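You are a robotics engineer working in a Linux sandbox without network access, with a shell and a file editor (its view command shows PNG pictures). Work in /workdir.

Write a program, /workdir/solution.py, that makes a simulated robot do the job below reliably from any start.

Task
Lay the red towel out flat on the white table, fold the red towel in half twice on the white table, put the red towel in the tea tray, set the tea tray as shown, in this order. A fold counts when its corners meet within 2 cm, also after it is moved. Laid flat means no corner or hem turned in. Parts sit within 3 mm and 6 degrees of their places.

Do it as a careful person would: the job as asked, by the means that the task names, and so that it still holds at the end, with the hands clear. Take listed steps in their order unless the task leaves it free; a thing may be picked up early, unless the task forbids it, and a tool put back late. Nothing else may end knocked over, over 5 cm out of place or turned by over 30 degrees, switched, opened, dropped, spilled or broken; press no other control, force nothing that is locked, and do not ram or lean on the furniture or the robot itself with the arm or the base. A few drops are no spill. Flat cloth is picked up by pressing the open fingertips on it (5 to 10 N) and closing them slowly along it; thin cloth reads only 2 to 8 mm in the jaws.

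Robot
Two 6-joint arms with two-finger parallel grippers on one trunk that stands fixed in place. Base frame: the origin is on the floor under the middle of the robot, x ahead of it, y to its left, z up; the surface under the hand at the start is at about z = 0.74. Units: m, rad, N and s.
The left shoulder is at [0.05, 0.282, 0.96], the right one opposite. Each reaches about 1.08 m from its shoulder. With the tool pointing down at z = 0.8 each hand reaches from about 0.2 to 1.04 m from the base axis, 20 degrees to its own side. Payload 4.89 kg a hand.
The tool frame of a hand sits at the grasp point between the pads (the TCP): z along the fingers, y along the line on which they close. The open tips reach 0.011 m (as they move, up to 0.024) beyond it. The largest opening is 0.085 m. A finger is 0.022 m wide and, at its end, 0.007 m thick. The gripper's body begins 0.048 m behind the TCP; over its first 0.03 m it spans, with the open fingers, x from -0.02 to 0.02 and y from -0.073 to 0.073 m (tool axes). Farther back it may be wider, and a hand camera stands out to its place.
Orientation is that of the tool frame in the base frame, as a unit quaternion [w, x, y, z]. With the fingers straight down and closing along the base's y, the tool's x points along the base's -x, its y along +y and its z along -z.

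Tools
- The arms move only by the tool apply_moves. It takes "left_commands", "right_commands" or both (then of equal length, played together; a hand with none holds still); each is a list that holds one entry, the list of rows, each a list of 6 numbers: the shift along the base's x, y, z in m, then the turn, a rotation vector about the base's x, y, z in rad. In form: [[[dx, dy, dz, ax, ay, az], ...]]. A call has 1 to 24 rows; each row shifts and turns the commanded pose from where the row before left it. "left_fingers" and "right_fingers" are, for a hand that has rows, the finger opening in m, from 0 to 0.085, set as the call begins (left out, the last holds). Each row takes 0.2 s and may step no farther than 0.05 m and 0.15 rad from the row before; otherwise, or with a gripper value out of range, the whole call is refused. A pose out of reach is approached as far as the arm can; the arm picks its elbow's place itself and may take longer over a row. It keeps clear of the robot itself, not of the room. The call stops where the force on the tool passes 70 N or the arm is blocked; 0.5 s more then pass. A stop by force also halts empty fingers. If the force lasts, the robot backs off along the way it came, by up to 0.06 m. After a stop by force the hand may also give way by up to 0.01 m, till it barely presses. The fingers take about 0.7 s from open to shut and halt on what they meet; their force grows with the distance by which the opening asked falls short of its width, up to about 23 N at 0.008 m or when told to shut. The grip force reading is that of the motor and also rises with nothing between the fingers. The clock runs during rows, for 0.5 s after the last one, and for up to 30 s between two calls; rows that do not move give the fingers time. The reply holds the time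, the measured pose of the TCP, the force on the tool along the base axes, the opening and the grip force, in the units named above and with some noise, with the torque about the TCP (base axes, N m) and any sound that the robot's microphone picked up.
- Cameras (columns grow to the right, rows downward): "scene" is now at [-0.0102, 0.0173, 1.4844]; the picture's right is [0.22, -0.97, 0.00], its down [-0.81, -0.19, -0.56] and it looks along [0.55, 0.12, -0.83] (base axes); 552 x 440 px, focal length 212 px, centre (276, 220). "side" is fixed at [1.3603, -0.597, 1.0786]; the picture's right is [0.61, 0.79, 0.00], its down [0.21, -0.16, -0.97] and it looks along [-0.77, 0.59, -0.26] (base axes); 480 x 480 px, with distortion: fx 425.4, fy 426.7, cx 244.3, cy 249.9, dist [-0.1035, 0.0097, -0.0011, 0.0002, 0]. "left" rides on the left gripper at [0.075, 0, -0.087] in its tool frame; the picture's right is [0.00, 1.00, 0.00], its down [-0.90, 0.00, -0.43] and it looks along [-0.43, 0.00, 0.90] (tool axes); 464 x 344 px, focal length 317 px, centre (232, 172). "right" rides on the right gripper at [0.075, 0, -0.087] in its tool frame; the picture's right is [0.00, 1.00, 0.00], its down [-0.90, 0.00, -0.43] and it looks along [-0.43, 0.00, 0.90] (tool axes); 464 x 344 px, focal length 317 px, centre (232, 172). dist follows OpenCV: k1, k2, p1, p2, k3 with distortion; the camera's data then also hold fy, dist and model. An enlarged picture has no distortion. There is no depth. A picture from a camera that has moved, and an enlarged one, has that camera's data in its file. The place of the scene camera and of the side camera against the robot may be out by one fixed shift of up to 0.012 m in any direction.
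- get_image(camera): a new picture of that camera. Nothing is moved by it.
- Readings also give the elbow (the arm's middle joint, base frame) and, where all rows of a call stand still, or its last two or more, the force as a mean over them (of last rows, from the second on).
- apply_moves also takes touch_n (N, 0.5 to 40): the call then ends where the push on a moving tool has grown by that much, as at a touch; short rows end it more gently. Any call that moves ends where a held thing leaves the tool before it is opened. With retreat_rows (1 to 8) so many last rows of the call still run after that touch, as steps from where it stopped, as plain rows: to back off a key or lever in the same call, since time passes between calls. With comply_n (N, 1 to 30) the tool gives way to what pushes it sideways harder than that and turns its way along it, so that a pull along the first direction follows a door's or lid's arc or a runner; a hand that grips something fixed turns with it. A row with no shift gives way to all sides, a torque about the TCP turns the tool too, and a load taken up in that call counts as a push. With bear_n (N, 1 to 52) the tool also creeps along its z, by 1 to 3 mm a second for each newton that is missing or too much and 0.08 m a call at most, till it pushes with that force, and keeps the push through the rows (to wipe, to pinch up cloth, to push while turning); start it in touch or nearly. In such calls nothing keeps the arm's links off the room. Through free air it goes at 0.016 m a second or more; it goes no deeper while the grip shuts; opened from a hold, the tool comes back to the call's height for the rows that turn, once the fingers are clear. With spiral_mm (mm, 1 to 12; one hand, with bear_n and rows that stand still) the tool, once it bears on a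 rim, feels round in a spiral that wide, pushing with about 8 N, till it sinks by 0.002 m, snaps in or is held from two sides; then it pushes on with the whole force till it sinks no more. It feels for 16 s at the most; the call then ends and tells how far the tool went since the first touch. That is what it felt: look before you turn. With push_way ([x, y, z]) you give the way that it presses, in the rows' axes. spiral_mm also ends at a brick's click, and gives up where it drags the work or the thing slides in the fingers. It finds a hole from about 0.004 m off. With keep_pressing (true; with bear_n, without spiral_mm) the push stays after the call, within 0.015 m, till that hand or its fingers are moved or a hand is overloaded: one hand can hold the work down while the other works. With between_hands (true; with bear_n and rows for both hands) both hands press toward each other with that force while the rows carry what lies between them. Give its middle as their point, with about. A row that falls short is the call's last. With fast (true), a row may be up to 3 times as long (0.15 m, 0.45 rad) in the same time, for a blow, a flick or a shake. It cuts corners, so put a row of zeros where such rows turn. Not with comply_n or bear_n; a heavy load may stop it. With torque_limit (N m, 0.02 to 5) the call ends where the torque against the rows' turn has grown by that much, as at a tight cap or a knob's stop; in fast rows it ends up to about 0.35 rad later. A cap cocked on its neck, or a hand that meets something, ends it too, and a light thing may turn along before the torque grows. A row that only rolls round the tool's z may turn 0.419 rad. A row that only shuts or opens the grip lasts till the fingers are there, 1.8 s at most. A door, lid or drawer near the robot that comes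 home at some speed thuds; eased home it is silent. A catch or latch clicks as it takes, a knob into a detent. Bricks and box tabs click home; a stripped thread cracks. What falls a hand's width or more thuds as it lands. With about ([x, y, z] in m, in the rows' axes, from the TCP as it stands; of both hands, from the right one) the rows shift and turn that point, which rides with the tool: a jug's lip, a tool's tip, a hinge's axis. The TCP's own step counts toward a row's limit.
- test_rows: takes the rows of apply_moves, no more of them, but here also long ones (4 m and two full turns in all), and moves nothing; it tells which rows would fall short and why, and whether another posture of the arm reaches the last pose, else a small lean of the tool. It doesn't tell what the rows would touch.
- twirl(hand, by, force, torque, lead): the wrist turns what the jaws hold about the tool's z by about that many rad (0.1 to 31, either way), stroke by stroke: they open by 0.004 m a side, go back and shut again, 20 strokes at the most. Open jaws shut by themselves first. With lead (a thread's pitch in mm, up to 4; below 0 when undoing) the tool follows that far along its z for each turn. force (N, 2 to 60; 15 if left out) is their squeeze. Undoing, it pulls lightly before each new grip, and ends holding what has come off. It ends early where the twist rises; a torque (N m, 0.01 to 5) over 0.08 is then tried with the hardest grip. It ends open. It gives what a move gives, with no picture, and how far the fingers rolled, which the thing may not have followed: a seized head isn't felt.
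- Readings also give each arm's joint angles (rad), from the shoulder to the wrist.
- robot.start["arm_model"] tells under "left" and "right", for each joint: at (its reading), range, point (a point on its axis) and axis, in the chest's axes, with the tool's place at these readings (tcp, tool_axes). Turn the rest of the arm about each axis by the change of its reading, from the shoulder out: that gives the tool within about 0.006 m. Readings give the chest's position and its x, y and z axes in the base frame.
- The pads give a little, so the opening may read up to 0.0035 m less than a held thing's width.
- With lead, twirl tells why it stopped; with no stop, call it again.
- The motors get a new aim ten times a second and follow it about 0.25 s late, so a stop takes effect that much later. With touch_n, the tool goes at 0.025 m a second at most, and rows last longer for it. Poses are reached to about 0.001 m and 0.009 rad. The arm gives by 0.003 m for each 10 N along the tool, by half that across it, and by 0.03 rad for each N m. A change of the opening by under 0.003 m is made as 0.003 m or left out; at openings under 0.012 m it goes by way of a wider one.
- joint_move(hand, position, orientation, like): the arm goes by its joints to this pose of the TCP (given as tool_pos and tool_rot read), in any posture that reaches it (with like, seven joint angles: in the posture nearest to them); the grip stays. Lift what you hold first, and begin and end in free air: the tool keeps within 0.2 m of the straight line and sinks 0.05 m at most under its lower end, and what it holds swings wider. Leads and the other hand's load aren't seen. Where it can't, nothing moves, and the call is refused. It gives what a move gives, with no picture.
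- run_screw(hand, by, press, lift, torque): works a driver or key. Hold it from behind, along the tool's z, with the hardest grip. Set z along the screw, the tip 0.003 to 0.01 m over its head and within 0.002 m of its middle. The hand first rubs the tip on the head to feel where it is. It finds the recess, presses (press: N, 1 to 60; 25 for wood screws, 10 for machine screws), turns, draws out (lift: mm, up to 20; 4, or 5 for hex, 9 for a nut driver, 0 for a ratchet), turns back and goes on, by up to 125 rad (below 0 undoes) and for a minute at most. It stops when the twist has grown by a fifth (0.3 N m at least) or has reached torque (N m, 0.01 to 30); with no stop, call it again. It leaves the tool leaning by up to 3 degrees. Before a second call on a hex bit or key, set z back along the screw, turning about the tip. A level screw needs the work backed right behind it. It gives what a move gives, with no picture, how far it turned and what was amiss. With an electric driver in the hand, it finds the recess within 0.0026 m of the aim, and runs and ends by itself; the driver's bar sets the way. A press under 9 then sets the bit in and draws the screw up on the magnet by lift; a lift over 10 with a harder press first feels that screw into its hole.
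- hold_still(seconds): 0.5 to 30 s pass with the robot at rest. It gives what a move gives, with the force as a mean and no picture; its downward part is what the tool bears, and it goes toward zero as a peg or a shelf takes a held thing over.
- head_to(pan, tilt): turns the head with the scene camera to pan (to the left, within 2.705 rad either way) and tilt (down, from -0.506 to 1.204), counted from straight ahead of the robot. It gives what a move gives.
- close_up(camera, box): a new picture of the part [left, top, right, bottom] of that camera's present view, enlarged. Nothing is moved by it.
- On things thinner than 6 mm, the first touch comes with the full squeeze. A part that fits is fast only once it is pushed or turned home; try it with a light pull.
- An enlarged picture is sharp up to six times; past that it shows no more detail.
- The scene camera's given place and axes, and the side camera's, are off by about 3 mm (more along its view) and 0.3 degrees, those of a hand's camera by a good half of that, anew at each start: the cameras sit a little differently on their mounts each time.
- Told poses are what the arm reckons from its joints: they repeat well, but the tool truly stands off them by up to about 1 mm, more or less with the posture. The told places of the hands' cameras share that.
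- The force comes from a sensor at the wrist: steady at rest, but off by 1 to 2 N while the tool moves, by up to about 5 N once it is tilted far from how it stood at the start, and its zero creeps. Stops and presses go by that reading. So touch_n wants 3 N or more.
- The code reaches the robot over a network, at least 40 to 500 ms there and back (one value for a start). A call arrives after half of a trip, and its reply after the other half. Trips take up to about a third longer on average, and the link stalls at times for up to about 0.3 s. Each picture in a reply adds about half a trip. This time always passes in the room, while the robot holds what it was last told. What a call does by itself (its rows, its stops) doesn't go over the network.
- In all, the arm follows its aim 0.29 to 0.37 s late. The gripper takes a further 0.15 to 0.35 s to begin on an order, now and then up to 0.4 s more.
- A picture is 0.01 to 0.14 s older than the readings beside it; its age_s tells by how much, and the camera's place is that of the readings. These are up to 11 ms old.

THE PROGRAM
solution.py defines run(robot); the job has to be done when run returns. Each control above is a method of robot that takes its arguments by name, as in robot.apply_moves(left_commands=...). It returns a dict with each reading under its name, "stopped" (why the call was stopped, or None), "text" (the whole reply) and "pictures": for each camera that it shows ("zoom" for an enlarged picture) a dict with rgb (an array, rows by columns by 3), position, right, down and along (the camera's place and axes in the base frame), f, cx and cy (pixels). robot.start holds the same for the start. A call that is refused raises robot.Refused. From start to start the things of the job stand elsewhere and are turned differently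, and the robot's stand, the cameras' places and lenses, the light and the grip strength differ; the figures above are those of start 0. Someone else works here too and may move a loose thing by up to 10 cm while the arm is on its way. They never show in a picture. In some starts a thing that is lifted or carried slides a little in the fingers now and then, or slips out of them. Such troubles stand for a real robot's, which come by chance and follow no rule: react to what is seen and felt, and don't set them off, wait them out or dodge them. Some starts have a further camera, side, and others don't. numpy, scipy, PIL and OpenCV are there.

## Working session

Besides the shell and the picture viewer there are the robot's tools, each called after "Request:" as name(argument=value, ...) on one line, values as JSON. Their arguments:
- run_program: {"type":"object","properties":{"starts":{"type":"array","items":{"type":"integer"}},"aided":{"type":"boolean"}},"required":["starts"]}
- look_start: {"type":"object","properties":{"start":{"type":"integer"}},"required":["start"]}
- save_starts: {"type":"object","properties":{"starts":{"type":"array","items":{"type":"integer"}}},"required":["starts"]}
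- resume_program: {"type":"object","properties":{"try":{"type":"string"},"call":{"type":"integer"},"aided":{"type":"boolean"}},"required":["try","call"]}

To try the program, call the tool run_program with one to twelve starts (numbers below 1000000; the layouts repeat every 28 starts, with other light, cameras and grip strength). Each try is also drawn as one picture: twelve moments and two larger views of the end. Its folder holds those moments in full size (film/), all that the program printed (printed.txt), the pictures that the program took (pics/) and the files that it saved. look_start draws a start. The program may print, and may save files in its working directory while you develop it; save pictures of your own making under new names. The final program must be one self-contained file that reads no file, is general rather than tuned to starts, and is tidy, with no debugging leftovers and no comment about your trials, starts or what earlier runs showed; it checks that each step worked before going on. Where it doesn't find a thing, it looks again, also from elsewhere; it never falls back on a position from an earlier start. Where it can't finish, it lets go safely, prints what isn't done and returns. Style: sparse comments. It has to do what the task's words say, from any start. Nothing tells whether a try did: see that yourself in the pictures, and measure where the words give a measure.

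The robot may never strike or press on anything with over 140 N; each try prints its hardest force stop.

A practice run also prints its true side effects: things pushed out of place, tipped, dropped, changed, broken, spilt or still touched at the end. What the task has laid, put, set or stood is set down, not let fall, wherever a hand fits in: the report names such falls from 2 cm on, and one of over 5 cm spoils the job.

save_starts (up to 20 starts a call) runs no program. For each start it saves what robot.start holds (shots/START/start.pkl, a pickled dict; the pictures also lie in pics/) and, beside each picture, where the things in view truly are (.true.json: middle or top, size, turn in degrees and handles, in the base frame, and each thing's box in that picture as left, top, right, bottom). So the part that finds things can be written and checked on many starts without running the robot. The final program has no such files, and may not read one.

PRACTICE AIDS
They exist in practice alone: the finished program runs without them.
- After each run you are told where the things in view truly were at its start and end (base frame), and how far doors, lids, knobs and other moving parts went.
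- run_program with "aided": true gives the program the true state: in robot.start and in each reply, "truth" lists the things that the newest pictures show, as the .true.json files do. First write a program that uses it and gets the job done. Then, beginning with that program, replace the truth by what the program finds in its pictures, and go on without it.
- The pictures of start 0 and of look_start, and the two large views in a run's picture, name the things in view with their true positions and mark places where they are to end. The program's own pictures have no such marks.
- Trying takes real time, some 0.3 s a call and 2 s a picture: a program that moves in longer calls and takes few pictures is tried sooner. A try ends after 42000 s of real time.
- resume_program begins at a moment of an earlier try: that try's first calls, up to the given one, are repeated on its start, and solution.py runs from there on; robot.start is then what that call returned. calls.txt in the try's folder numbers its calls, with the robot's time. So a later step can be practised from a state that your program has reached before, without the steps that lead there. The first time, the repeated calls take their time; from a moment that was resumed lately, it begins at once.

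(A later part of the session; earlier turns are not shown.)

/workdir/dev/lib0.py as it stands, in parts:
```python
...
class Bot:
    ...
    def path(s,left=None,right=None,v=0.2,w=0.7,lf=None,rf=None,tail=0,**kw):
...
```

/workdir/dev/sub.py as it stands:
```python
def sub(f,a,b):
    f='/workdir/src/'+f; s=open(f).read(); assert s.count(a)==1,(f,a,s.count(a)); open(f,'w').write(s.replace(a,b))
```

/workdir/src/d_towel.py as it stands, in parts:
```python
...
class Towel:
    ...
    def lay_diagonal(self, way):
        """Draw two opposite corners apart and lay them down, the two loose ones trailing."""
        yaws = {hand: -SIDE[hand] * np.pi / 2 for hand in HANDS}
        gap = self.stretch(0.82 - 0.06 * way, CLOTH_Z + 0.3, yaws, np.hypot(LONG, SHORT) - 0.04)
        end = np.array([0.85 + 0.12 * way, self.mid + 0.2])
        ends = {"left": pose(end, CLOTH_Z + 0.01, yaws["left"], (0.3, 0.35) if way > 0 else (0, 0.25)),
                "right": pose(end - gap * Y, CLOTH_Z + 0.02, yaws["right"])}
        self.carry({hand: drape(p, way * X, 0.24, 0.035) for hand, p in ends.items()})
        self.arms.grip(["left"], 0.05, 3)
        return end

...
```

```bash
cd /workdir && cat src/e_fold.py src/g_run.py; cat dev/hook.py dev/r11.py dev/x.py dev/p.py dev/cl3.py
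```

```text
# ---------------------------------------------------------------- folding

JUT = 0.022  # how far the folded towel is pushed over the table's edge
CREASE = 0.042  # opening for pinching up the first crease
HEMWARD = 0.025  # the strip's end is held nearer to its loose hems, which sag more than its crease


def ends(frame):
    """The middles of a frame's right and left sides."""
    return (frame[0] + frame[1]) / 2, (frame[2] + frame[3]) / 2


class Folder(Towel):
    def close_view(self, at, height=0.44):
        """The outline of the folded towel, from straight above."""
        self.arms.travel({"left": PARKED, "right": viewpoint("right", at, height)}, 0.9, fingers=OPEN, rest=1)
        return Outline([self.arms.look("right")], CLOTH_Z + 0.002)

    def look_again(self):
        self.let_go()
        shape = self.survey()
        return self.inspect(shape) if shape.area > 0.4 * LONG * SHORT else self.close_view(shape.middle)

    def fold_lengthwise(self, shape):
        """Pinch up both ends of the long middle line, and lay the two halves down as one."""
        arms = self.arms
        right, left = ends(shape.frame())
        half = dist(left, right) / 2 - 0.022

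        def bar(middle, z, angle=np.pi / 2, tilt=0.0):
            return {hand: pose(middle + SIDE[hand] * half * heading(angle), z, angle - np.pi * (hand == "right"),
                               (tilt, 0.35 * (hand == "left"))) for hand in HANDS}

        def carry(steps, **options):
            self.carry({hand: [step[hand] for step in steps] for hand in HANDS}, 0.12, **options)

        spots = bar((left + right) / 2, CLOTH_Z, bearing(left - right))
        arms.travel({hand: shifted(p, z=0.1) for hand, p in spots.items()}, 0.88, fingers=CREASE)
        empty = dict(spots)
        for newtons in (8, 10, 10):
            if empty:
                for hand in self.pinch(empty, CREASE, newtons):
                    del empty[hand]
        if empty:
            raise Trouble("the crease could not be pinched")
        length = (SHORT - CREASE) / 2
        end = np.array([NEAR + 0.045 + CREASE / 2, self.mid])
        path = drape(pose(end, CLOTH_Z + 0.013), -X, length, 0.06)
        top = CLOTH_Z + length + 0.03
        carry([{hand: shifted(p, z=top - CLOTH_Z) for hand, p in spots.items()}, bar(path[0][:2], top, tilt=0.3)], rest=4)
        carry([bar(p[:2], p[2], tilt=tilt) for p, tilt in zip(path, np.linspace(0.3, 0.5, len(path)))])
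        arms.grip(HANDS, 0.02, 3)
        arms.shift(HANDS, -0.035 * X, 0.05, speed=0.1)
        return self.inspect(self.close_view(end + 0.5 * length * X))

    def push(self, start, by):
        """Press on the folded towel with open fingers and move it along the table."""
        arms = self.arms
        arms.travel({"left": PARKED, "right": shifted(start, z=0.02)}, 0.86, fingers=OPEN)
        arms.feel("right", shifted(start, z=-0.012), 3)
        arms.grip(["right"], OPEN, 3, bear_n=4)
        count = int(np.linalg.norm(by) / 0.008) + 1
        arms.play({"right": [[*(by / count), 0, 0, 0, 0]] * count}, bear_n=4)
        arms.shift(["right"], z=0.08)

    def slide_out(self, shape, length):
        """Slide the towel till its right end juts over the table's edge."""
        for slack in (0.004, 0.004, 0.007, 0.01, 0.013):
            right, left = ends(shape.frame())
            by = (self.edge - JUT + length - left[1]) * Y
            if abs(by[1]) < slack:
                return shape
            spot = pose((right[0], self.edge + 0.035 - min(by[1], 0.0)), CLOTH_Z - 0.008, np.pi / 2)
            self.push(spot, by)
            shape = self.close_view(shape.middle + by)
        raise Trouble("the towel does not slide to the table's edge")

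    def back_off(self):
        """Let go of the jutting end and bring the hand up."""
        here = self.arms.pose("right")
        self.arms.grip(["right"], 0.05, 3)
        self.arms.move({"right": [shifted(here, -0.06 * Y), pose(here[:2] - 0.1 * Y, 0.9, 0.0, (0, 0.8))]})

    def take_end(self, shape, length, aside=0.0):
        """Take the right end by its faces; tells where the fingertips are, and the place across from them."""
        arms = self.arms
        for _ in range(3):
            shape = self.slide_out(shape, length)
            right, left = ends(shape.frame() + aside * X)
            way = unit(left - right)
            at = right + way * (self.edge - 0.003 - right[1]) / way[1]
            yaw = bearing(way) - np.pi / 2
            jaws = pose(at, TABLE_Z + 0.003, yaw, 1.4 * way)
            arms.move({"right": [pose(at - 0.1 * way, 0.9, yaw, 0.8 * way), shifted(jaws, -0.08 * way)]}, fingers=0.07)
            arms.move({"right": jaws}, 0.08)
            arms.grip(["right"], 0.0, 5)
            if arms.width("right") > HELD:
                return at, left
            self.back_off()
            shape = self.close_view(shape.middle)
        raise Trouble("the towel's end could not be taken")

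    def left_end(self, near):
        """The middle of the strip's left end and the way it points, as the left hand sees them."""
        self.arms.move({"left": viewpoint("left", near, 0.3, -0.8)}, rest=1)
        mask = Outline([self.arms.look("left")], CLOTH_Z + 0.002).mask
        frame = Shape(mask & (TOP.y > TOP.y[mask.any(0)].max() - 0.11), "towel").frame()
        return ends(frame)[1], unit(left_of(frame[2] - frame[3]) + ends(frame)[1] - ends(frame)[0])

    def fold_crosswise(self, shape):
        """Take the strip's right end, draw the strip to the edge and lay that end on the other."""
        arms = self.arms
        length = dist(*ends(shape.frame()))
        at, end = self.take_end(shape, length, HEMWARD)
        clamped, way = length - dist(at, end), unit(end - at)
        end = end - way * (end[1] - self.edge - length / 2 - 0.035)

        def over(back, up, lean):
            return pose(end - back * way, CLOTH_Z + up, bearing(way) - np.pi / 2, lean * way)

        free, half, last = length - clamped, length / 2, clamped + 0.009
        self.carry({"right": [over(free, 0.02, 1.35), over(free - 0.04, 0.07, 0.9), over(free - 0.12, 0.14, 0.4)]}, 0.1)
        end, way = self.left_end(end)
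        end = end + HEMWARD * X
        self.park_left()
        self.carry({"right": [over(half, half - clamped - 0.01, -0.1), over(0.15, 0.12, -0.6),
                              over(last + 0.04, 0.06, -0.8), over(last, 0.035, -0.8)]}, 0.1)
        self.carry({"right": over(last, 0.012, -0.8)}, 0.06)
        arms.grip(["right"], 0.022, 3)
        arms.shift(["right"], 0.05 * way, 0.055, speed=0.08)
        return self.close_view(end - way * half / 2)

    def hang(self, shape):
        """Take the folded towel by its fold and lift it till it hangs; tells where it lay along x."""
        x = self.take_end(shape, LONG / 2)[0][0]
        self.carry({"right": [pose((x, self.edge + out), TABLE_Z + up, 0.0, (0, lean)) for out, up, lean in
                              ((0.0, 0.03, 1.3), (0.03, 0.1, 1.0), (0.09, 0.17, 0.5), (0.14, 0.26, 0.0))]}, 0.12)
        return x

    def settle(self, shape):
        """Let tucked corners fall out by hanging the folded towel, and lay it back."""
        x = self.hang(shape)
        path = drape(pose((x, self.edge - 0.003), CLOTH_Z + 0.003), -Y, LONG / 2 - JUT, 0.1)
        self.carry({"right": shifted(path[0], z=0.025)}, rest=4)
        self.carry({"right": [p + pose((0, 0), 0, lean=tilt * Y)
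                              for p, tilt in zip(path, np.linspace(0.0, 1.4, len(path)))]}, 0.1)
        self.back_off()
        return self.close_view(np.array([x, self.edge + LONG / 4 - JUT]))

    def put_in(self, shape, middle, angle, floor):
        """Lay the folded towel in the tray, whose long way is at an angle."""
        arms = self.arms
        self.hang(shape)
        length, way = LONG / 2 - JUT, heading(angle)
        top = floor + length + 0.05
        path = drape(pose(middle + (LONG / 4 - JUT) * way, floor + 0.014, angle + np.pi / 2), way, length, 0.07)
        self.carry({"right": shifted(path[0], z=top - path[0][2])}, 0.15, rest=4)
        self.carry({"right": [p + pose((0, 0), 0, lean=-tilt * way)
                              for p, tilt in zip(path, np.linspace(0.0, 0.7, len(path)))]}, 0.1)
        arms.grip(["right"], 0.022, 3)
        arms.shift(["right"], 0.05 * way, 0.055, speed=0.08)

    def is_folded(self, shape, length, slack=0.016):
        """Whether the layers lie so truly on each other that the outline has the size of one."""
        frame = shape.frame()
        more = sides(frame)
        more = np.roll(more, int(more[0] > more[1])) - np.tile((SHORT / 2, length), 2)
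        return -0.02 < more.min() and more.max() < slack and shape.dents(frame).max() < slack

    def fold_again(self, shape):
        """The second fold, shaken out where corners may be tucked in."""
        shape = self.fold_crosswise(shape)
        for doubtful in (self.creased, False):
            if (doubtful or not self.is_folded(shape, LONG / 2)) and self.is_folded(shape, LONG / 2, 0.05):
                shape = self.settle(shape)
        return shape


# ---------------------------------------------------------------- the job

STEPS = ["lay the towel flat", "fold it once", "fold it again", "put it in the tray", "set the tray"]


def stow_towel(towel, tea, done):
    """Flatten, fold and put in the towel. A step that fails is tried again if the one before still holds."""

    def put_in(shape):
        tea.take_stock()
        bay, way = tea.on_tray(TOWEL_BAY), wrap(2 * tea.angle) / 2
        towel.put_in(towel.close_view(shape.middle), bay + 0.008 * heading(way), way, TRAY_FLOOR + 0.002)
        return towel.close_view(bay)

    actions = [None, towel.fold_lengthwise, towel.fold_again, put_in]
    results = [towel.is_flat,
               lambda shape: towel.is_folded(shape, LONG, 0.011),
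               lambda shape: towel.is_folded(shape, LONG / 2) and shape.middle[0] > NEAR,
               lambda shape: towel.is_folded(shape, LONG / 2) and tea.contains(shape.rim)]
    for _ in range(20):
        if not done:
            shape = towel.lay_flat()
            done.append(STEPS[0])
        step = len(done)
        try:
            shape = actions[step](shape)
        except Trouble as trouble:
            print("Looking again:", trouble)
            shape = None
            with suppress(Trouble):
                shape = towel.look_again()
        if shape and results[step](shape):
            done.append(STEPS[step])
        elif not (shape and results[step - 1](shape)):
            print("Starting over, as this failed:", STEPS[step])
            done.clear()
        if len(done) == len(results):
            return
    raise Trouble("the towel does not stay folded")


def run(robot):
    arms, done = Arms(robot), []
    towel = Folder(arms)
    try:
        towel.survey()
        tea = TeaSet(arms, towel.edge)
        stow_towel(towel, tea, done)
        tea.set_tray()
        done.append(STEPS[-1])
    except Trouble as trouble:
        print("Stopped:", trouble)
        with suppress(Trouble):
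            towel.let_go()
        with suppress(Trouble):
            arms.move({hand: shifted(arms.pose(hand), z=max(0.0, 1.0 - arms.pose(hand)[2])) for hand in HANDS},
                      fingers=OPEN)
    print("Not done: " + ", ".join(STEPS[len(done):]) if len(done) < len(STEPS) else "Done.")


# ======== development hook
from scipy import optimize
import time as _t, pickle as _pk, functools as _ft, traceback as _tb
_LOG=open('log.txt','w'); _T0=_t.time(); _S={'n':0,'truth':None,'calls':0,'depth':0}
def log(*a): print('[%4d c%d t%d]'%(_t.time()-_T0,_S['calls'],_S.get('time',0)),*a,file=_LOG,flush=True)
def _f(v):
    if isinstance(v,Corner): return 'C(%.3f,%.3f in%.2f a%d s%d)'%(*v.at,bearing(v.inward),np.degrees(v.angle),v.side)
    if isinstance(v,Shape): return 'O(%.3f)'%(v.area/0.135)
    if isinstance(v,dict): return '{'+', '.join('%s:%s'%(str(k)[0],_f(x)) for k,x in v.items())+'}'
    if isinstance(v,np.ndarray): return str(np.round(v,3).tolist()) if v.size<13 else 'arr'
    if isinstance(v,(list,tuple)): return '['+', '.join(_f(x) for x in v)+']'
    if isinstance(v,float): return '%.4g'%v
    return str(v)[:60]
def _towel():
    for t in _S['truth'] or []:
        if t['name']=='red towel': return t
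def _tt(t):
    c=np.array(t['own_corners']); d=np.linalg.norm(c-np.roll(c,-1,0),axis=1)
    return 'TRUE %s sides %s top %s open %s'%(t['own_corners'],(d*1000).astype(int).tolist(),t['top_z'],t['lies_open'])
_call=Arms.call
def _c(self,tool,**a):
    r=_call(self,tool,**a); _S['calls']+=1; _S['time']=self.now['time']; _S['arms']=self
    if r.get('truth'): _S['truth']=r['truth']
    if r.get('stopped') and 'as much as was asked' not in r['stopped']: log('   stop:',r['stopped'][:110])
    return r
Arms.call=_c
def _wrap(cls,name,args=True,truth=False,width=False,side=False):
    f=getattr(cls,name)
    @_ft.wraps(f)
    def w(self,*a,**k):
        if args: log('>',name,*[_f(x) for x in a])
        try: r=f(self,*a,**k)
        except Trouble as e:
            log('!',name,e); raise
        arms=_S.get('arms')
        if side and SIDECAM and 'side' in arms.robot.start.get('pictures',{'side':1}):
            try: arms.call('get_image',camera='side')
            except Trouble: pass
        t=_towel()
        if r is not None or truth or width:
            log('<',name,_f(r) if r is not None else '', 'w %.4f %.4f'%(arms.width('left'),arms.width('right')) if width else '', _tt(t) if truth and t else '')
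        return r
    setattr(cls,name,w)
SIDECAM=False
_oi=Outline.__init__
def _o(self,*a,**k):
    _oi(self,*a,**k)
    P=TOP.points(CLOTH_Z)[::2,::2]; im=np.zeros(P.shape,np.uint8)
    for v in self.views:
        s=v.sees(P); im[s]=np.clip(v.sample(v.rgb,P)[s][:,::-1],0,255)
    im[tuple((self.cells//2).T)]=(0,255,0)
    c=lambda p:tuple(int(round(a)) for a in ((np.array(p[:2])-TOP.low)/TOP.step/2)[::-1])
    t=_towel()
    for i,m in enumerate(t['own_corners'] if t else []): cv2.circle(im,c(m),3,[(0,0,0),(255,0,0),(255,0,255),(0,200,255)][i],-1)
    x0=0.22 if self.middle[0]<0.6 else 0.6
    (a,b),(d,e)=c((x0,-0.38)),c((x0+0.5,0.28)); im=np.ascontiguousarray(im[b:e,a:d][::-1,::-1])
    cv2.putText(im,'c%d v%d %.2f/%s'%(_S['calls'],len(self.views),self.area/0.135,t and t['lies_open']),(3,14),0,0.45,(0,255,255),1)
    _S['n']+=1; cv2.imwrite('o_%03d_%s.png'%(_S['n'],len(self.views)),im)
Outline.__init__=_o
for _n in ('survey','inspect','left_view'): _wrap(Towel,_n,args=False,truth=True)
for _n in ('open_out','brush','hand_over'): _wrap(Towel,_n)
_wrap(Towel,'pinch',width=True); _wrap(Towel,'stretch',args=False,width=True)
_wrap(Towel,'best_hem',args=False); _wrap(Towel,'lay_diagonal')
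_ins=Towel.inspect
def _ins2(self,shape):
    shape=_ins(self,shape); fr=shape.frame(); t=_towel()
    if shape.area>0.6*LONG*SHORT: log('ST',(sides(fr)*1000).round().astype(int).tolist(),(shape.dents(fr)*1000).astype(int).tolist(),_depths(shape),'FLAT' if self.is_flat(shape,STRAIGHT) else 'G' if self.near_hem_is_straight(shape,STRAIGHT) else 'b')
    return shape
Towel.inspect=_ins2
_la=Towel.lay_away; _lt=Towel.lay_toward
def _la2(self,c,s): log('LAY','far' if c['left'].side<0 else 'over'); return _la(self,c,s)
def _lt2(self,c,s): log('LAY near'); return _lt(self,c,s)
Towel.lay_away=_la2; Towel.lay_toward=_lt2
def _depths(shape):
    w=_towel()
    if not w: return ''
    c=np.array(w['own_corners']); fr=shape.frame()
    ins=cv2.distanceTransform(shape.mask.astype(np.uint8),cv2.DIST_L2,5)
    _,idx=optimize.linear_sum_assignment(np.linalg.norm(fr[:,None]-c[None,:,:2],axis=2))
    c=c[idx]
    return 'in %s z %s d %s'%(TOP.at(ins,c[:,:2]).round().astype(int).tolist(),((c[:,2]-0.74)*1000).round().astype(int).tolist(),(sides(c)*1000).astype(int).tolist())
def _corn():
    w=_towel()
    if not w: return ''
    c=np.array(w['own_corners']); D=np.linalg.norm(c[:,None]-c[None],axis=2)
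    return 'top %s '%w['top_z']+'D '+' '.join('%d'%(1000*D[i,j]) for i,j in((0,3),(1,2),(0,1),(2,3),(0,2),(1,3)))
def said(label,shape):
    fr=shape.frame(); log(label,'at',_f(fr[0]),'sides',_f((sides(fr)*1000).round()),'dents',_f(shape.dents(fr)*1000//1),_corn(),_cs())
def peek(t,label='',side=True):
    a=t.arms
    if side and 'side' in SIDES: a.call('get_image',camera='side')
    else: a.call('get_image',camera='right')
    w=_towel()
    if w:
        c=np.array(w['own_corners']); D=np.linalg.norm(c[:,None]-c[None],axis=2)
        log('PEEK',label,'w %.4f %.4f'%(a.width('left'),a.width('right')),w['own_corners'],'top',w['top_z'],'d03 %d d12 %d d01 %d d23 %d d02 %d d13 %d'%tuple(1000*D[i,j] for i,j in((0,3),(1,2),(0,1),(2,3),(0,2),(1,3))))
SIDES=['side']
def C(t,label,cam='right'):
    t.arms.call('get_image',camera=cam); c=np.array(_towel()['own_corners'])
    log('%-10s'%label,'w %.4f %.4f'%(t.arms.width('left'),t.arms.width('right')),' '.join('(%d,%d,%d)'%tuple(np.round((p-[0,0,0.74])*1000)) for p in c),'top',_towel()['top_z'])
    return c
def _cs():
    w=_towel()
    return ' '.join('(%d,%d,%d)'%tuple(np.round((np.array(p)-[0,0,0.74])*1000)) for p in w['own_corners']) if w else ''
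def zoom(t,p,half,name):
    a=t.arms; v=View(a.call('get_image',camera='side')['pictures']['side']); u=v.project(np.array([p]))[0]
    r=a.call('close_up',camera='side',box=[int(u[0]-half),int(u[1]-half),int(u[0]+half),int(u[1]+half)])
    _S['n']+=1; cv2.imwrite('z_%03d_%s.png'%(_S['n'],name),cv2.resize(np.asarray(r['pictures']['zoom']['rgb'])[...,::-1],(250,250),interpolation=cv2.INTER_AREA))
def _near(kind,at):
    c=[t for t in _S['truth'] or [] if kind.name in t['name']]
    if not c: return ''
    t=min(c,key=lambda t:dist(t['centre'][:2],at)); return 'err(%.1f,%.1f) z%.3f t%s'%(*(1000*(at-t['centre'][:2])),t['foot_top_z'][0],t['tilt'])
if 'TeaSet' in globals():
    _pk0=peak
    def peak(s,g):
        r=_pk0(s,g); _S['sc']=_S.get('sc',[])+[round(float(r[1]),2)]; return r
    _pp=TeaSet.pinpoint
    def _pp2(self,kind,at,base,yaw):
        try: r=_pp(self,kind,at,base,yaw)
        except Trouble as e: log('! pin',e,_S['sc'][-1],_near(kind,at)); raise
        log('pin',kind.name,'(%.4f,%.4f) moved %.1f yaw %.1f sc'%(*r,1000*dist(r,at),yaw),_S['sc'][-1],_near(kind,r)); return r
    TeaSet.pinpoint=_pp2
    _sv=TeaSet.survey
    def _sv2(self,*a):
        _S['sc']=[]
        try: _sv(self,*a)
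        except Trouble as e: log('! TEA survey',e); raise
        log('TEA tray',_f(self.middle),'%.3f'%self.angle,''.join(t.kind.name.split()[1][0] for t in self.things),_S['sc'][-len(self.things):],'tray %.2f'%max(_S['sc'][:42]),_f(self.fallen))
        log('   ',[_near(t.kind,t.at) for t in self.things])
    TeaSet.survey=_sv2
    _sd=TeaSet.set_down
    def _sd2(self,kind,at,base,rim,yaw):
        r=_sd(self,kind,at,base,rim,yaw); a=self.arms; p=a.pose('right')
        log('down',r,'lack %.1f off %s'%(1000*(p[2]-kind.hold-base),_f((1000*(p[:2]-at)).round(1))),'F',_f(a.force('right')),'w',a.width('right'),'g',a.now['right_grasp_force']); return r
    TeaSet.set_down=_sd2
    _si=TeaSet.sight
    def _si2(self,kind,at,base,yaw):
        low=self.arms.pose('right')[2]<0.845
        try: r=_si(self,kind,at,base,yaw)
        except Trouble as e: log('! sight',e,_S['sc'][-1]); raise
        if low: log('   low look',_S['sc'][-1],'off %.1f'%(1000*dist(r,at)))
        return r
    TeaSet.sight=_si2
    _wrap(TeaSet,'take_fallen',width=True); _wrap(TeaSet,'stand_up')
    _wrap(TeaSet,'bring',args=False); _wrap(TeaSet,'pick',args=False,width=True)
    _call1=Arms.call
    def _c1(self,tool,**a):
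        r=_call1(self,tool,**a)
        if 'spiral_mm' in a: log('SPIRAL',r['stopped'],r['text'][:200].replace('\n',' '))
        return r
    Arms.call=_c1
_lg=Towel.let_go
def _lg2(self):
    if any(HELD<self.arms.width(h)<0.016 for h in HANDS): log('> let_go')
    return _lg(self)
Towel.let_go=_lg2
_wrap(Towel,'grab',args=False,width=True); _wrap(Towel,'take_lowest',args=False,width=True)
_lt0=lowest_tip
def lowest_tip(views,at):
    r=_lt0(views,at); w=_towel()
    if w:
        c=np.array(w['own_corners']); k=np.linalg.norm(c-r,axis=1).argmin()
        log('TIP','abcd'[k],'off',((r-[*at,HOIST])*1000).round().astype(int).tolist(),'err',((r-c[k])*1000).round().astype(int).tolist(),'z',((c[:,2]-HOIST)*1000).round().astype(int).tolist())
    return r
def _stage(name,label):
    f=getattr(Folder,name)
    def w(self,*a,**k):
        try: r=f(self,*a,**k)
        except Trouble as e: log('!',label,e); raise
        if r is not None: said(label,r)
        return r
    setattr(Folder,name,w)
_stage('fold_lengthwise','FOLD1'); _stage('fold_crosswise','FOLD2'); _stage('put_in','PUT'); _stage('settle','SETTLED')
_cv=Folder.close_view
def _cv2(self,at,*a):
    r=_cv(self,at,*a)
    if at[0]<0.6: said('IN',r)
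    return r
Folder.close_view=_cv2
_wrap(Folder,'back_off',args=False)
_c0=Arms.call
CAP=10000
def _cap(self,tool,**a):
    if _S['calls']>=CAP: log('CAP'); raise SystemExit
    return _c0(self,tool,**a)
Arms.call=_cap
_run0=run
def run(robot):
    try: _run0(robot)
    except SystemExit: pass
    log('END')
def _ts(self,*a): raise SystemExit
Folder.fold_lengthwise=_ts
CAP=130
CAP=650
import sys,inspect
sys.path.insert(0,'/workdir/dev')
import cl2
exec(open('/workdir/dev/mock.py').read().split("if __name__")[0])
EDGE=float(sys.argv[1])
class M(Mock):
    def __init__(s,*a): super().__init__(*a); s.q={h:None for h in s.p}; s.rep={}; s.W=cl2.world(EDGE)
    def sph(s,h,p,R):
        q,ok=cl2.K[h].ik(p,R,s.q[h]); s.q[h]=q; _,_,P,A=cl2.K[h].fk(q)
        out=unit(P[4]-P[5]); S=[]
        for t in np.linspace(0,1,8): S.append((P[3]+t*(P[4]-P[3]),0.05,'fore'))
        for t in np.linspace(-0.02,0.13,5): S.append((P[4]-t*out,0.052,'w1'))
        for t in np.linspace(-0.2,1,4): S.append((P[5]+t*(p-0.242*R[:,2]-P[5]),0.05,'w2'))
        for t in np.linspace(0.09,0.26,5): S.append((p-t*R[:,2],0.048,'w3'))
        S.append((p+R@[0.075,0,-0.087],0.03,'cam'))
        for y in(-0.05,0.05): S.append((p+R@[0,y,-0.05],0.028,'grip'))
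        return S,ok
    def apply_moves(s,**a):
        fn=[f.function+':%d'%f.lineno for f in inspect.stack() if f.filename.endswith('solution.py') and f.function not in('call','_c','_c1','_cap','play','move','w','carry','travel','shift','grip','feel','<module>')][0]
        P={h:(s.p[h].copy(),s.R[h]) for h in s.p}; rep=s.rep.setdefault(fn,{})
        def note(k,d,*n):
            if d<rep.get(k,(80,))[0]/1000: rep[k]=(int(d*1000),*n)
        for i in range(max(len(a.get(h+'_commands',[[]])[0]) for h in P)):
            S={}
            for h in P:
                if h+'_commands' in a: r=a[h+'_commands'][0][i]; P[h]=(P[h][0]+r[:3],Rot.from_rotvec(r[3:])*P[h][1])
                S[h],ok=s.sph(h,P[h][0],P[h][1].as_matrix())
                if not ok: note('IK',0,h,s.q[h].round(1))
                for k,W in zip(('leaf','tea'),s.W): note(k,*min((np.linalg.norm(W-c,axis=1).min()-rad,h,n) for c,rad,n in S[h]))
                note('trunk',*min((np.hypot(*c[:2])-0.15-rad,h,n) for c,rad,n in S[h][4:]))
            note('arms',*min((np.linalg.norm(c-d)-r-q,n,m) for c,r,n in S['left'] for d,q,m in S['right']))
        return super().apply_moves(**a)
os.makedirs('/tmp/mock',exist_ok=True); os.chdir('/tmp/mock')
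g=runpy.run_path('/workdir/solution.py'); globals().update(g); G=Towel.take_diagonal.__globals__
m=M(); t=Folder(Arms(m)); t.edge=EDGE; t.mid=t.edge+LONG/2+0.022
exec(sys.argv[2])
for k,v in m.rep.items():
    if v: print(k,v)
```

```bash
cd /workdir && cat dev/sub.py && grep -n "def draw_out" -A48 dev/src_104/d_towel.py | head -110
```

```text
def sub(f,a,b):
    f='/workdir/src/'+f; s=open(f).read(); assert s.count(a)==1,(f,a,s.count(a)); open(f,'w').write(s.replace(a,b))
230:    def draw_out(self):
231-        """Trail the towel out, turned so that its lowest tip lands bare beyond the pleats; tells how it lies."""
232-        yaw = np.pi / 2
233-        for by in (0.8, 1.2, 0.6, 0.0):
234-            path = self.hang_out((0.7, self.mid - 0.45), 0.5, yaw)
235-            self.carry({"right": path[:5]}, 0.18)
236-            shape, held = self.left_view(), path[4][:2]
237-            tip = max(shape.rim[shape.rim[:, 1] > held[1]] - held, key=np.linalg.norm, default=Y)
238-            if np.linalg.norm(tip) > 0.32 and any(dist(c.at, held + tip) < 0.03 for c in shape.corners(widest=1.8)):
239-                break
240-            yaw = np.clip(yaw - by * np.sign(tip @ left_of(path[0] - path[4])), -1.5, 2.7)
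241-        for lower in path[5:7]:
242-            if not self.far_tips(shape):
243-                self.carry({"right": lower}, 0.18)
244-                shape = self.left_view()
245-        return shape
246-
247-    def lay_diagonal(self, way, twist):
248-        """Draw two opposite corners apart and lay them down, the two loose ones trailing."""
249-        most = np.hypot(LONG, SHORT) - SHALLOW.inset - DEEP.inset
250-        yaws = {"left": -np.pi / 2, "right": np.pi / 2 + twist}
251-        gap = self.stretch(0.82 - 0.06 * way, CLOTH_Z + 0.28, yaws, most)
252-        end = np.array([0.85 + 0.12 * way, self.mid + 0.185])
253-        ends = {"left": pose(end, CLOTH_Z + 0.01, yaws["left"], (0.3, 0.35) if way > 0 else (0, 0.2)),
254-                "right": pose(end - gap * Y, CLOTH_Z + 0.02, yaws["right"])}
255-        self.carry({hand: drape(p, way * X, 0.24, 0.035) for hand, p in ends.items()})
256-        self.arms.grip(["left"], 0.05, 3)
257-        return end, gap > LONG - 0.04
258-
259-    def open_out(self, shape):
260-        """From a heap: take a corner, then the one opposite, till a long hem lies bare."""
261-        arms = self.arms
262-        tips = self.free_corners(shape, 3.0)
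263-        if not tips:
264-            return self.fetch(shape)
265-        first = shape.with_side(min(tips, key=lambda c: c.angle - 6 * dist(c.at, shape.middle)
266-                                    + 12 * max(0, c.at[0] - 0.95, c.at[1] - 0.15, self.mid - 0.23 - c.at[1])
267-                                    + 3 * sum(dist(c.at, at) < 0.07 for at in self.shunned)))
268-        self.shunned.append(first.at)
269-        self.park_left()
270-        self.take({"right": first}, shape)
271-        self.bunched = arms.width("right") > BUNCH and not self.bunched
272-        twist = -first.side * np.pi / 4
273-        tips, wrong, way = [], None, -1
274-        for least in () if self.bunched else (0.2, 0.2, -0.3):
275-            if not tips:
276-                shape = self.draw_out()
277-                self.shunned.clear()
278-                tips = self.far_tips(shape)
```

```bash
cd /workdir && python3 - <<'E'
import sys; sys.path.insert(0,'dev')
from sub import sub
sub('d_towel.py','self.mid + 0.2])\n        ends','self.mid + 0.185])\n        ends')
sub('d_towel.py','if way > 0 else (0, 0.25))','if way > 0 else (0, 0.2))')
E
./mk.sh dev/r11.py dev/x.py; cat dev/mock.py | head -40; for e in -0.281 -0.331; do python3 dev/cl3.py $e "
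G['lowest_tip']=lambda v,at: np.array([*at,HOIST-0.48])
t.holding=lambda h:None
t.arms.width=lambda h:0.003
t.arms.look=lambda h:None
t.arms.move({'left':PARKED,'right':pose((0.8,t.mid),1.14)})
t.take_lowest('right','left'); t.hand_over('right','left'); t.take_lowest('left','right'); t.lay_diagonal(-1)
"; done
```

```text
import numpy as np, cv2, pickle, os, sys, runpy
from scipy.spatial.transform import Rotation as Rot
class Mock:
    class Refused(Exception): pass
    def __init__(s,rect=(0.68,0.98,-0.265,0.185)):
        s.start=pickle.load(open('/workdir/shots/0/start.pkl','rb')); s.rect=rect; s.t=0
        s.p={h:np.array(s.start[h+'_tool_pos']) for h in('left','right')}
        s.R={h:Rot.from_quat(np.roll(s.start[h+'_tool_rot'],-1)) for h in s.p}; s.w={h:0.085 for h in s.p}; s.yaw={h:0. for h in s.p}; s.held=0.003
    def st(s):
        d={'time':s.t,'stopped':None,'text':''}
        for h in s.p:
            d.update({h+'_tool_pos':s.p[h].tolist(),h+'_tool_rot':np.roll(s.R[h].as_quat(),1).tolist(),h+'_grip_width':max(s.w[h],s.held),h+'_contact_force':[0,0,0],h+'_grasp_force':20,h+'_joint angles':[0,0,0,0,0,0,s.yaw[h]*(1 if h=='left' else -1)]})
        return d
    def apply_moves(s,**a):
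        n=set()
        for h in s.p:
            if h+'_commands' in a:
                rows=np.array(a[h+'_commands'][0]); n.add(len(rows)); assert 0<len(rows)<=24
                assert np.linalg.norm(rows[:,:3],axis=1).max()<=0.05 and np.linalg.norm(rows[:,3:],axis=1).max()<=0.15,rows
                if 'touch_n' in a: rows=rows[:max(1,len(rows)//4)]
                for r in rows: s.p[h]=s.p[h]+r[:3]; s.yaw[h]-=r[3:]@s.R[h].as_matrix()[:,2]; s.R[h]=Rot.from_rotvec(r[3:])*s.R[h]
                s.w[h]=a.get(h+'_fingers',s.w[h]); assert 0<=s.w[h]<=0.085
        assert len(n)==1; s.t+=0.2*n.pop()+0.6
        d=s.st()
        if 'touch_n' in a: d['stopped']='touch'
        return d
    def hold_still(s,seconds): s.t+=seconds; return s.st()
    def get_image(s,camera):
        if camera not in s.p: return {'pictures':{}}
        R=s.R[camera].as_matrix(); o=s.p[camera]+R@[0.075,0,-0.087]; A=np.array([[0,1,0],[-.903,0,-.43],[-.43,0,.903]])@R.T
        v,u=np.mgrid[0:688,0:928]/2+.25; d=np.stack([(u-232)/317,(v-172)/317,np.ones_like(u)],-1)@A; P=o+d*((0.742-o[2])/d[...,2:])
        im=np.full(P.shape,200.); im[P[...,1]<-0.28]=(190,140,80); x0,x1,y0,y1=s.rect
        m=(P[...,0]>x0)&(P[...,0]<x1)&(P[...,1]>y0)&(P[...,1]<y1); im[m]=(190,70,70)
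        im[m&((P[...,0]-x0-0.003)%0.048<0.006)]=220
        return {'pictures':{camera:dict(rgb=cv2.resize(im,(464,344),interpolation=cv2.INTER_AREA).astype(np.uint8),position=o,right=A[0],down=A[1],along=A[2],f=317,cx=232,cy=172)}}
if __name__=='__main__':
    os.makedirs('/tmp/mock',exist_ok=True); os.chdir('/tmp/mock'); os.system('rm -f *.png')
    g=runpy.run_path('/workdir/solution.py')
    if len(sys.argv)>1: globals().update(g); exec(sys.argv[1])
    else: g['run'](Mock())Traceback (most recent call last):
  File "/workdir/dev/cl3.py", line 36, in <module>
    exec(sys.argv[2])
    ~~~~^^^^^^^^^^^^^
  File "<string>", line 6, in <module>
  File "/workdir/solution.py", line 241, in move
    stopped = self.play({hand: part + [[0.0] * 6] * rest for hand, part in rows.items()}, fingers)
  File "/workdir/solution.py", line 232, in play
    reply = self.call("apply_moves", **args, **options)
  File "/workdir/solution.py", line 1638, in _cap
    return _c0(self,tool,**a)
  File "/workdir/solution.py", line 1601, in _c1
    r=_call1(self,tool,**a)
  File "/workdir/solution.py", line 1475, in _c
    r=_call(self,tool,**a); _S['calls']+=1; _S['time']=self.now['time']; _S['arms']=self
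  File "/workdir/solution.py", line 182, in call
    reply = getattr(self.robot, tool)(**args)
  File "/workdir/dev/cl3.py", line 19, in apply_moves
    fn=[f.function+':%d'%f.lineno for f in inspect.stack() if f.filename.endswith('solution.py') and f.function not in('call','_c','_c1','_cap','play','move','w','carry','travel','shift','grip','feel','<module>')][0]
       ~~~~~~~~~~~~~~~~~~~~~~~~~~~~~~~~~~~~~~~~~~~~~~~~~~~~~~~~~~~~~~~~~~~~~~~~~~~~~~~~~~~~~~~~~~~~~~~~~~~~~~~~~~~~~~~~~~~~~~~~~~~~~~~~~~~~~~~~~~~~~~~~~~~~~~~~~~~~~~~~~~~~~~~~~~~~~~~~~~~~~~~~~~~~~~~~~~~~~~~~~~~~~~^^^
IndexError: list index out of range
Traceback (most recent call last):
  File "/workdir/dev/cl3.py", line 36, in <module>
    exec(sys.argv[2])
    ~~~~^^^^^^^^^^^^^
  File "<string>", line 6, in <module>
  File "/workdir/solution.py", line 241, in move
    stopped = self.play({hand: part + [[0.0] * 6] * rest for hand, part in rows.items()}, fingers)
  File "/workdir/solution.py", line 232, in play
    reply = self.call("apply_moves", **args, **options)
  File "/workdir/solution.py", line 1638, in _cap
    return _c0(self,tool,**a)
  File "/workdir/solution.py", line 1601, in _c1
    r=_call1(self,tool,**a)
  File "/workdir/solution.py", line 1475, in _c
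    r=_call(self,tool,**a); _S['calls']+=1; _S['time']=self.now['time']; _S['arms']=self
  File "/workdir/solution.py", line 182, in call
    reply = getattr(self.robot, tool)(**args)
  File "/workdir/dev/cl3.py", line 19, in apply_moves
    fn=[f.function+':%d'%f.lineno for f in inspect.stack() if f.filename.endswith('solution.py') and f.function not in('call','_c','_c1','_cap','play','move','w','carry','travel','shift','grip','feel','<module>')][0]
       ~~~~~~~~~~~~~~~~~~~~~~~~~~~~~~~~~~~~~~~~~~~~~~~~~~~~~~~~~~~~~~~~~~~~~~~~~~~~~~~~~~~~~~~~~~~~~~~~~~~~~~~~~~~~~~~~~~~~~~~~~~~~~~~~~~~~~~~~~~~~~~~~~~~~~~~~~~~~~~~~~~~~~~~~~~~~~~~~~~~~~~~~~~~~~~~~~~~~~~~~~~~~~~^^^
IndexError: list index out of range
```

```bash
cd /workdir && sed -i "s/'<module>')\]\[0\]/'<module>')]; fn=(fn+['top'])[0]/" dev/cl3.py; for e in -0.281 -0.331; do python3 dev/cl3.py $e "
G['lowest_tip']=lambda v,at: np.array([*at,HOIST-0.48])
t.holding=lambda h:None
t.arms.width=lambda h:0.003
t.arms.look=lambda h:None
t.arms.move({'left':PARKED,'right':pose((0.8,t.mid),1.14)})
t.take_lowest('right','left'); t.hand_over('right','left'); t.take_lowest('left','right'); t.lay_diagonal(-1)
" 2>&1 | cut -c1-200; done
```

```text
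take_lowest:656 {'trunk': (72, 'right', 'w2')}
lay_diagonal:694 {'tea': (-7, 'left', 'grip'), 'leaf': (56, 'left', 'w1')}
lay_diagonal:695 {'leaf': (56, 'left', 'w1'), 'tea': (-7, 'left', 'grip')}
lay_diagonal:694 {'tea': (-7, 'left', 'grip'), 'leaf': (53, 'left', 'w1')}
lay_diagonal:695 {'leaf': (53, 'left', 'w1'), 'tea': (-7, 'left', 'grip')}
```

Request:
run_program(starts=[100,101,102,103], aided=true)

```text
start 100: the program ran to its end; ended at 330 s after 130 calls; force stops 0; side effects: tt towel is still touched; picture: runs/108_start100/film.png
truly, at the start (base frame, m): red towel middle [0.93, -0.049, 0.768], its own corners [[0.955, -0.044, 0.741], [1.036, -0.049, 0.741], [0.87, -0.022, 0.755], [0.772, -0.105, 0.743]], 17% lying open; white table top [0.87, 0.085, 0.74], turned 0.0 degrees; tea tray top [0.395, -0.138, 0.744], turned 0.0 degrees; glass holder middle [0.347, 0.111, 0.755], turned -88.0 degrees; gold-rimmed tea glass middle [0.256, 0.119, 0.78], turned 77.0 degrees; glass holder middle [0.444, 0.107, 0.755], turned 107.0 degrees; gold-rimmed tea glass middle [0.365, 0.206, 0.78], turned -4.0 degrees; glass holder middle [0.552, 0.2, 0.755], turned 160.0 degrees; gold-rimmed tea glass middle [0.446, 0.199, 0.78], turned -6.0 degrees; sugar shaker middle [0.528, 0.112, 0.772], turned -17.0 degrees; tea tray leaflet middle [0.44, 0.344, 0.873], turned 0.0 degrees; tea tray middle [0.395, -0.095, 0.752], turned 0.0 degrees; upholstery button middle [0.52, 0.5, 0.806], turned 90.0 degrees; button press lever middle [0.375, 0.582, 1.125], turned to -0.0 degrees (shut 0.0, open 80.0); button press ram middle [0.36, 0.55, 0.896], slid to 0.0 (shut 0.0, open 0.042); upholstery button middle [0.52, 0.545, 0.806], turned 90.0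 degrees
truly, at the end (base frame, m): red towel middle [0.646, 0.267, 0.914], its own corners [[0.603, 0.234, 0.919], [0.601, 0.278, 1.147], [0.61, 0.237, 0.741], [0.67, 0.256, 0.741]], 17% lying open; white table top [0.87, 0.085, 0.74], turned 0.0 degrees; tea tray top [0.395, -0.138, 0.744], turned 0.0 degrees; glass holder middle [0.347, 0.111, 0.755], turned -88.0 degrees; gold-rimmed tea glass middle [0.256, 0.119, 0.78], turned 77.0 degrees; glass holder middle [0.444, 0.107, 0.755], turned 107.0 degrees; gold-rimmed tea glass middle [0.365, 0.206, 0.78], turned -4.0 degrees; glass holder middle [0.552, 0.2, 0.755], turned 160.0 degrees; gold-rimmed tea glass middle [0.446, 0.199, 0.78], turned -6.0 degrees; sugar shaker middle [0.528, 0.112, 0.772], turned -17.0 degrees; tea tray leaflet middle [0.44, 0.344, 0.873], turned 0.0 degrees; button press lever middle [0.375, 0.582, 1.125], turned to -0.0 degrees (shut 0.0, open 80.0); upholstery button middle [0.52, 0.5, 0.806], turned 90.0 degrees; upholstery button middle [0.52, 0.545, 0.806], turned 90.0 degrees; tea tray middle [0.395, -0.095, 0.752], turned 0.0 degrees; button press ram middle [0.36, 0.55, 0.896], slid to 0.0 (shut 0.0, open 0.042)
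truly, parts that move: button press lever turns from 0 (shut) to 80 (open) degrees: -0 at the start, -0 to -0 on the way, -0 at the end; button press ram slides from 0 (shut) to 42 (open) mm: 0 at the start, 0 to 0 on the way, 0 at the end
Trying again: the hanging tip could not be taken
Trying again: the right hand fell short
Trying again: the right hand fell short
Trying again: the right hand fell short
Trying again: the right hand fell short
Trying again: the right hand fell short
Trying again: the right hand fell short
Trying again: the right hand fell short
Trying again: the right hand fell short
Trying again: the right hand fell short
Trying again: the right hand fell short
Trying again: the right hand fell short
Trying again: the right hand fell short
Trying again: the right hand fell short
Trying again: the right hand fell short
Trying again: the right hand fell short

start 101: the program ran to its end; ended at 324 s after 130 calls; force stops 0; side effects: tt towel is still touched; picture: runs/108_start101/film.png
truly, at the start (base frame, m): red towel middle [0.93, -0.099, 0.768], its own corners [[0.955, -0.094, 0.741], [1.036, -0.099, 0.741], [0.87, -0.072, 0.755], [0.772, -0.155, 0.743]], 17% lying open; white table top [0.87, 0.035, 0.74], turned 0.0 degrees; tea tray top [0.395, -0.188, 0.744], turned 0.0 degrees; glass holder middle [0.256, 0.053, 0.755], turned -4.0 degrees; gold-rimmed tea glass middle [0.28, 0.132, 0.78], turned -14.0 degrees; glass holder middle [0.343, 0.052, 0.755], turned -3.0 degrees; gold-rimmed tea glass middle [0.395, 0.134, 0.78], turned -36.0 degrees; glass holder middle [0.503, 0.129, 0.755], turned -72.0 degrees; gold-rimmed tea glass middle [0.591, 0.137, 0.78], turned 113.0 degrees; sugar shaker middle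 [0.468, 0.046, 0.772], turned -7.0 degrees; tea tray leaflet middle [0.436, 0.303, 0.873], turned -1.0 degrees; upholstery button middle [0.52, 0.45, 0.806], turned 90.0 degrees; button press ram middle [0.36, 0.5, 0.896], slid to 0.0 (shut 0.0, open 0.042); tea tray middle [0.395, -0.145, 0.752], turned 0.0 degrees; upholstery button middle [0.52, 0.495, 0.806], turned 90.0 degrees; button press lever middle [0.375, 0.532, 1.125], turned to -0.0 degrees (shut 0.0, open 80.0)
truly, at the end (base frame, m): red towel middle [0.851, -0.142, 0.751], its own corners [[0.733, -0.081, 0.747], [0.946, -0.049, 0.766], [0.863, -0.198, 0.741], [0.859, -0.107, 0.741]], 26% lying open; white table top [0.87, 0.035, 0.74], turned 0.0 degrees; tea tray top [0.395, -0.188, 0.744], turned 0.0 degrees; glass holder middle [0.256, 0.053, 0.755], turned -4.0 degrees; gold-rimmed tea glass middle [0.28, 0.132, 0.78], turned -14.0 degrees; glass holder middle [0.343, 0.052, 0.755], turned -3.0 degrees; gold-rimmed tea glass middle [0.395, 0.134, 0.78], turned -36.0 degrees; glass holder middle [0.503, 0.129, 0.755], turned -72.0 degrees; gold-rimmed tea glass middle [0.591, 0.137, 0.78], turned 113.0 degrees; sugar shaker middle [0.468, 0.046, 0.772], turned -7.0 degrees; tea tray leaflet middle [0.436, 0.303, 0.873], turned -1.0 degrees; button press lever middle [0.375, 0.532, 1.125], turned to -0.0 degrees (shut 0.0, open 80.0); upholstery button middle [0.52, 0.45, 0.806], turned 90.0 degrees; upholstery button middle [0.52, 0.495, 0.806], turned 90.0 degrees; button press ram middle [0.36, 0.5, 0.896], slid to 0.0 (shut 0.0, open 0.042); fixings tray middle [0.66, 0.52, 0.82], turned 90.0 degrees
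truly, parts that move: button press ram slides from 0 (shut) to 42 (open) mm: 0 at the start, 0 to 0 on the way, 0 at the end; button press lever turns from 0 (shut) to 80 (open) degrees: -0 at the start, -0 to -0 on the way, -0 at the end
Trying again: the hanging towel is not in sight
Trying again: the hanging towel is not in sight
Trying again: the towel does not hang by a corner

start 102: the program ran to its end; ended at 387 s after 130 calls; force stops 0; side effects: tt towel is still touched; picture: runs/108_start102/film.png
truly, at the start (base frame, m): red towel middle [0.93, -0.049, 0.768], its own corners [[0.955, -0.044, 0.741], [1.036, -0.049, 0.741], [0.87, -0.022, 0.755], [0.772, -0.105, 0.743]], 17% lying open; white table top [0.87, 0.085, 0.74], turned 0.0 degrees; tea tray top [0.395, -0.138, 0.744], turned 0.0 degrees; glass holder middle [0.252, 0.124, 0.755], turned 74.0 degrees; gold-rimmed tea glass middle [0.269, 0.2, 0.78], turned 6.0 degrees; glass holder middle [0.35, 0.123, 0.755], turned 100.0 degrees; gold-rimmed tea glass middle [0.444, 0.203, 0.78], turned -96.0 degrees; glass holder middle [0.429, 0.112, 0.755], turned -79.0 degrees; gold-rimmed tea glass middle [0.518, 0.192, 0.78], turned 86.0 degrees; sugar shaker middle [0.518, 0.107, 0.772], turned 83.0 degrees; tea tray leaflet middle [0.44, 0.344, 0.873], turned 0.0 degrees; upholstery button middle [0.52, 0.5, 0.806], turned 90.0 degrees; upholstery button middle [0.52, 0.545, 0.806], turned 90.0 degrees; fixings tray middle [0.66, 0.57, 0.82], turned 90.0 degrees; hex nut middle [0.641, 0.582, 0.809], turned 91.0 degrees; button press ram middle [0.36, 0.55, 0.896], slid to 0.0 (shut 0.0, open 0.042)
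truly, at the end (base frame, m): red towel middle [0.809, -0.143, 1.489], its own corners [[0.815, -0.095, 1.439], [0.784, -0.124, 1.421], [0.852, -0.178, 1.515], [0.836, -0.064, 1.498]], 10% lying open; tea tray top [0.395, -0.138, 0.744], turned 0.0 degrees; glass holder middle [0.252, 0.124, 0.755], turned 74.0 degrees; gold-rimmed tea glass middle [0.269, 0.2, 0.78], turned 6.0 degrees; glass holder middle [0.35, 0.123, 0.755], turned 100.0 degrees; gold-rimmed tea glass middle [0.444, 0.203, 0.78], turned -96.0 degrees; glass holder middle [0.429, 0.112, 0.755], turned -79.0 degrees; gold-rimmed tea glass middle [0.518, 0.192, 0.78], turned 86.0 degrees; sugar shaker middle [0.518, 0.107, 0.772], turned 83.0 degrees; tea tray middle [0.395, -0.095, 0.752], turned 0.0 degrees
truly, parts that move: button press ram slides from 0 (shut) to 42 (open) mm: 0 at the start, 0 to 0 on the way, 0 at the end; button press lever turns from 0 (shut) to 80 (open) degrees: -0 at the start, -0 to -0 on the way, -0 at the end
Trying again: the hanging towel is not in sight
Trying again: the hanging towel is not in sight
Trying again: stopped in row 19 (left hand): the held thing left the tool; the commanded pose is now the measured one
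Trying again: the hanging towel is not in sight
Trying again: the hanging towel is not in sight
Trying again: the hanging towel is not in sight

start 103: the program ran to its end; ended at 329 s after 130 calls; force stops 0; side effects: tt towel is still touched; picture: runs/108_start103/film.png
truly, at the start (base frame, m): red towel middle [0.93, -0.049, 0.768], its own corners [[0.955, -0.044, 0.741], [1.036, -0.049, 0.741], [0.87, -0.022, 0.755], [0.772, -0.105, 0.743]], 17% lying open; white table top [0.87, 0.085, 0.74], turned 0.0 degrees; tea tray top [0.395, -0.138, 0.744], turned 0.0 degrees; glass holder middle [0.247, 0.101, 0.755], turned 1.0 degrees; gold-rimmed tea glass middle [0.284, 0.184, 0.78], turned -70.0 degrees; glass holder middle [0.314, 0.096, 0.755], turned -7.0 degrees; gold-rimmed tea glass middle [0.433, 0.187, 0.78], turned -9.0 degrees; glass holder middle [0.462, 0.103, 0.755], turned -99.0 degrees; gold-rimmed tea glass middle [0.53, 0.188, 0.78], turned -102.0 degrees; sugar shaker middle [0.55, 0.113, 0.772], turned -7.0 degrees; tea tray leaflet middle [0.445, 0.334, 0.873], turned 1.0 degrees; button press lever middle [0.375, 0.582, 1.125], turned to -0.0 degrees (shut 0.0, open 80.0); upholstery button middle [0.52, 0.5, 0.806], turned 90.0 degrees; button press ram middle [0.36, 0.55, 0.896], slid to 0.0 (shut 0.0, open 0.042); upholstery button middle [0.52, 0.545, 0.806], turned 90.0 degrees; hex nut middle [0.64, 0.544, 0.809], turned 90.0 degrees
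truly, at the end (base frame, m): red towel middle [0.842, 0.008, 1.271], its own corners [[0.782, 0.023, 1.55], [0.862, 0.028, 1.268], [0.939, 0.019, 1.037], [0.847, -0.01, 1.135]], 12% lying open; white table top [0.87, 0.085, 0.74], turned 0.0 degrees; tea tray top [0.395, -0.138, 0.744], turned 0.0 degrees; glass holder middle [0.247, 0.101, 0.755], turned 1.0 degrees; gold-rimmed tea glass middle [0.284, 0.184, 0.78], turned -70.0 degrees; glass holder middle [0.314, 0.096, 0.755], turned -7.0 degrees; gold-rimmed tea glass middle [0.433, 0.187, 0.78], turned -9.0 degrees; glass holder middle [0.462, 0.103, 0.755], turned -99.0 degrees; gold-rimmed tea glass middle [0.53, 0.188, 0.78], turned -102.0 degrees; sugar shaker middle [0.55, 0.113, 0.772], turned -7.0 degrees
truly, parts that move: button press lever turns from 0 (shut) to 80 (open) degrees: -0 at the start, -0 to -0 on the way, -0 at the end; button press ram slides from 0 (shut) to 42 (open) mm: 0 at the start, 0 to 0 on the way, 0 at the end
Trying again: the hanging towel is not in sight
Trying again: the hanging towel is not in sight
```

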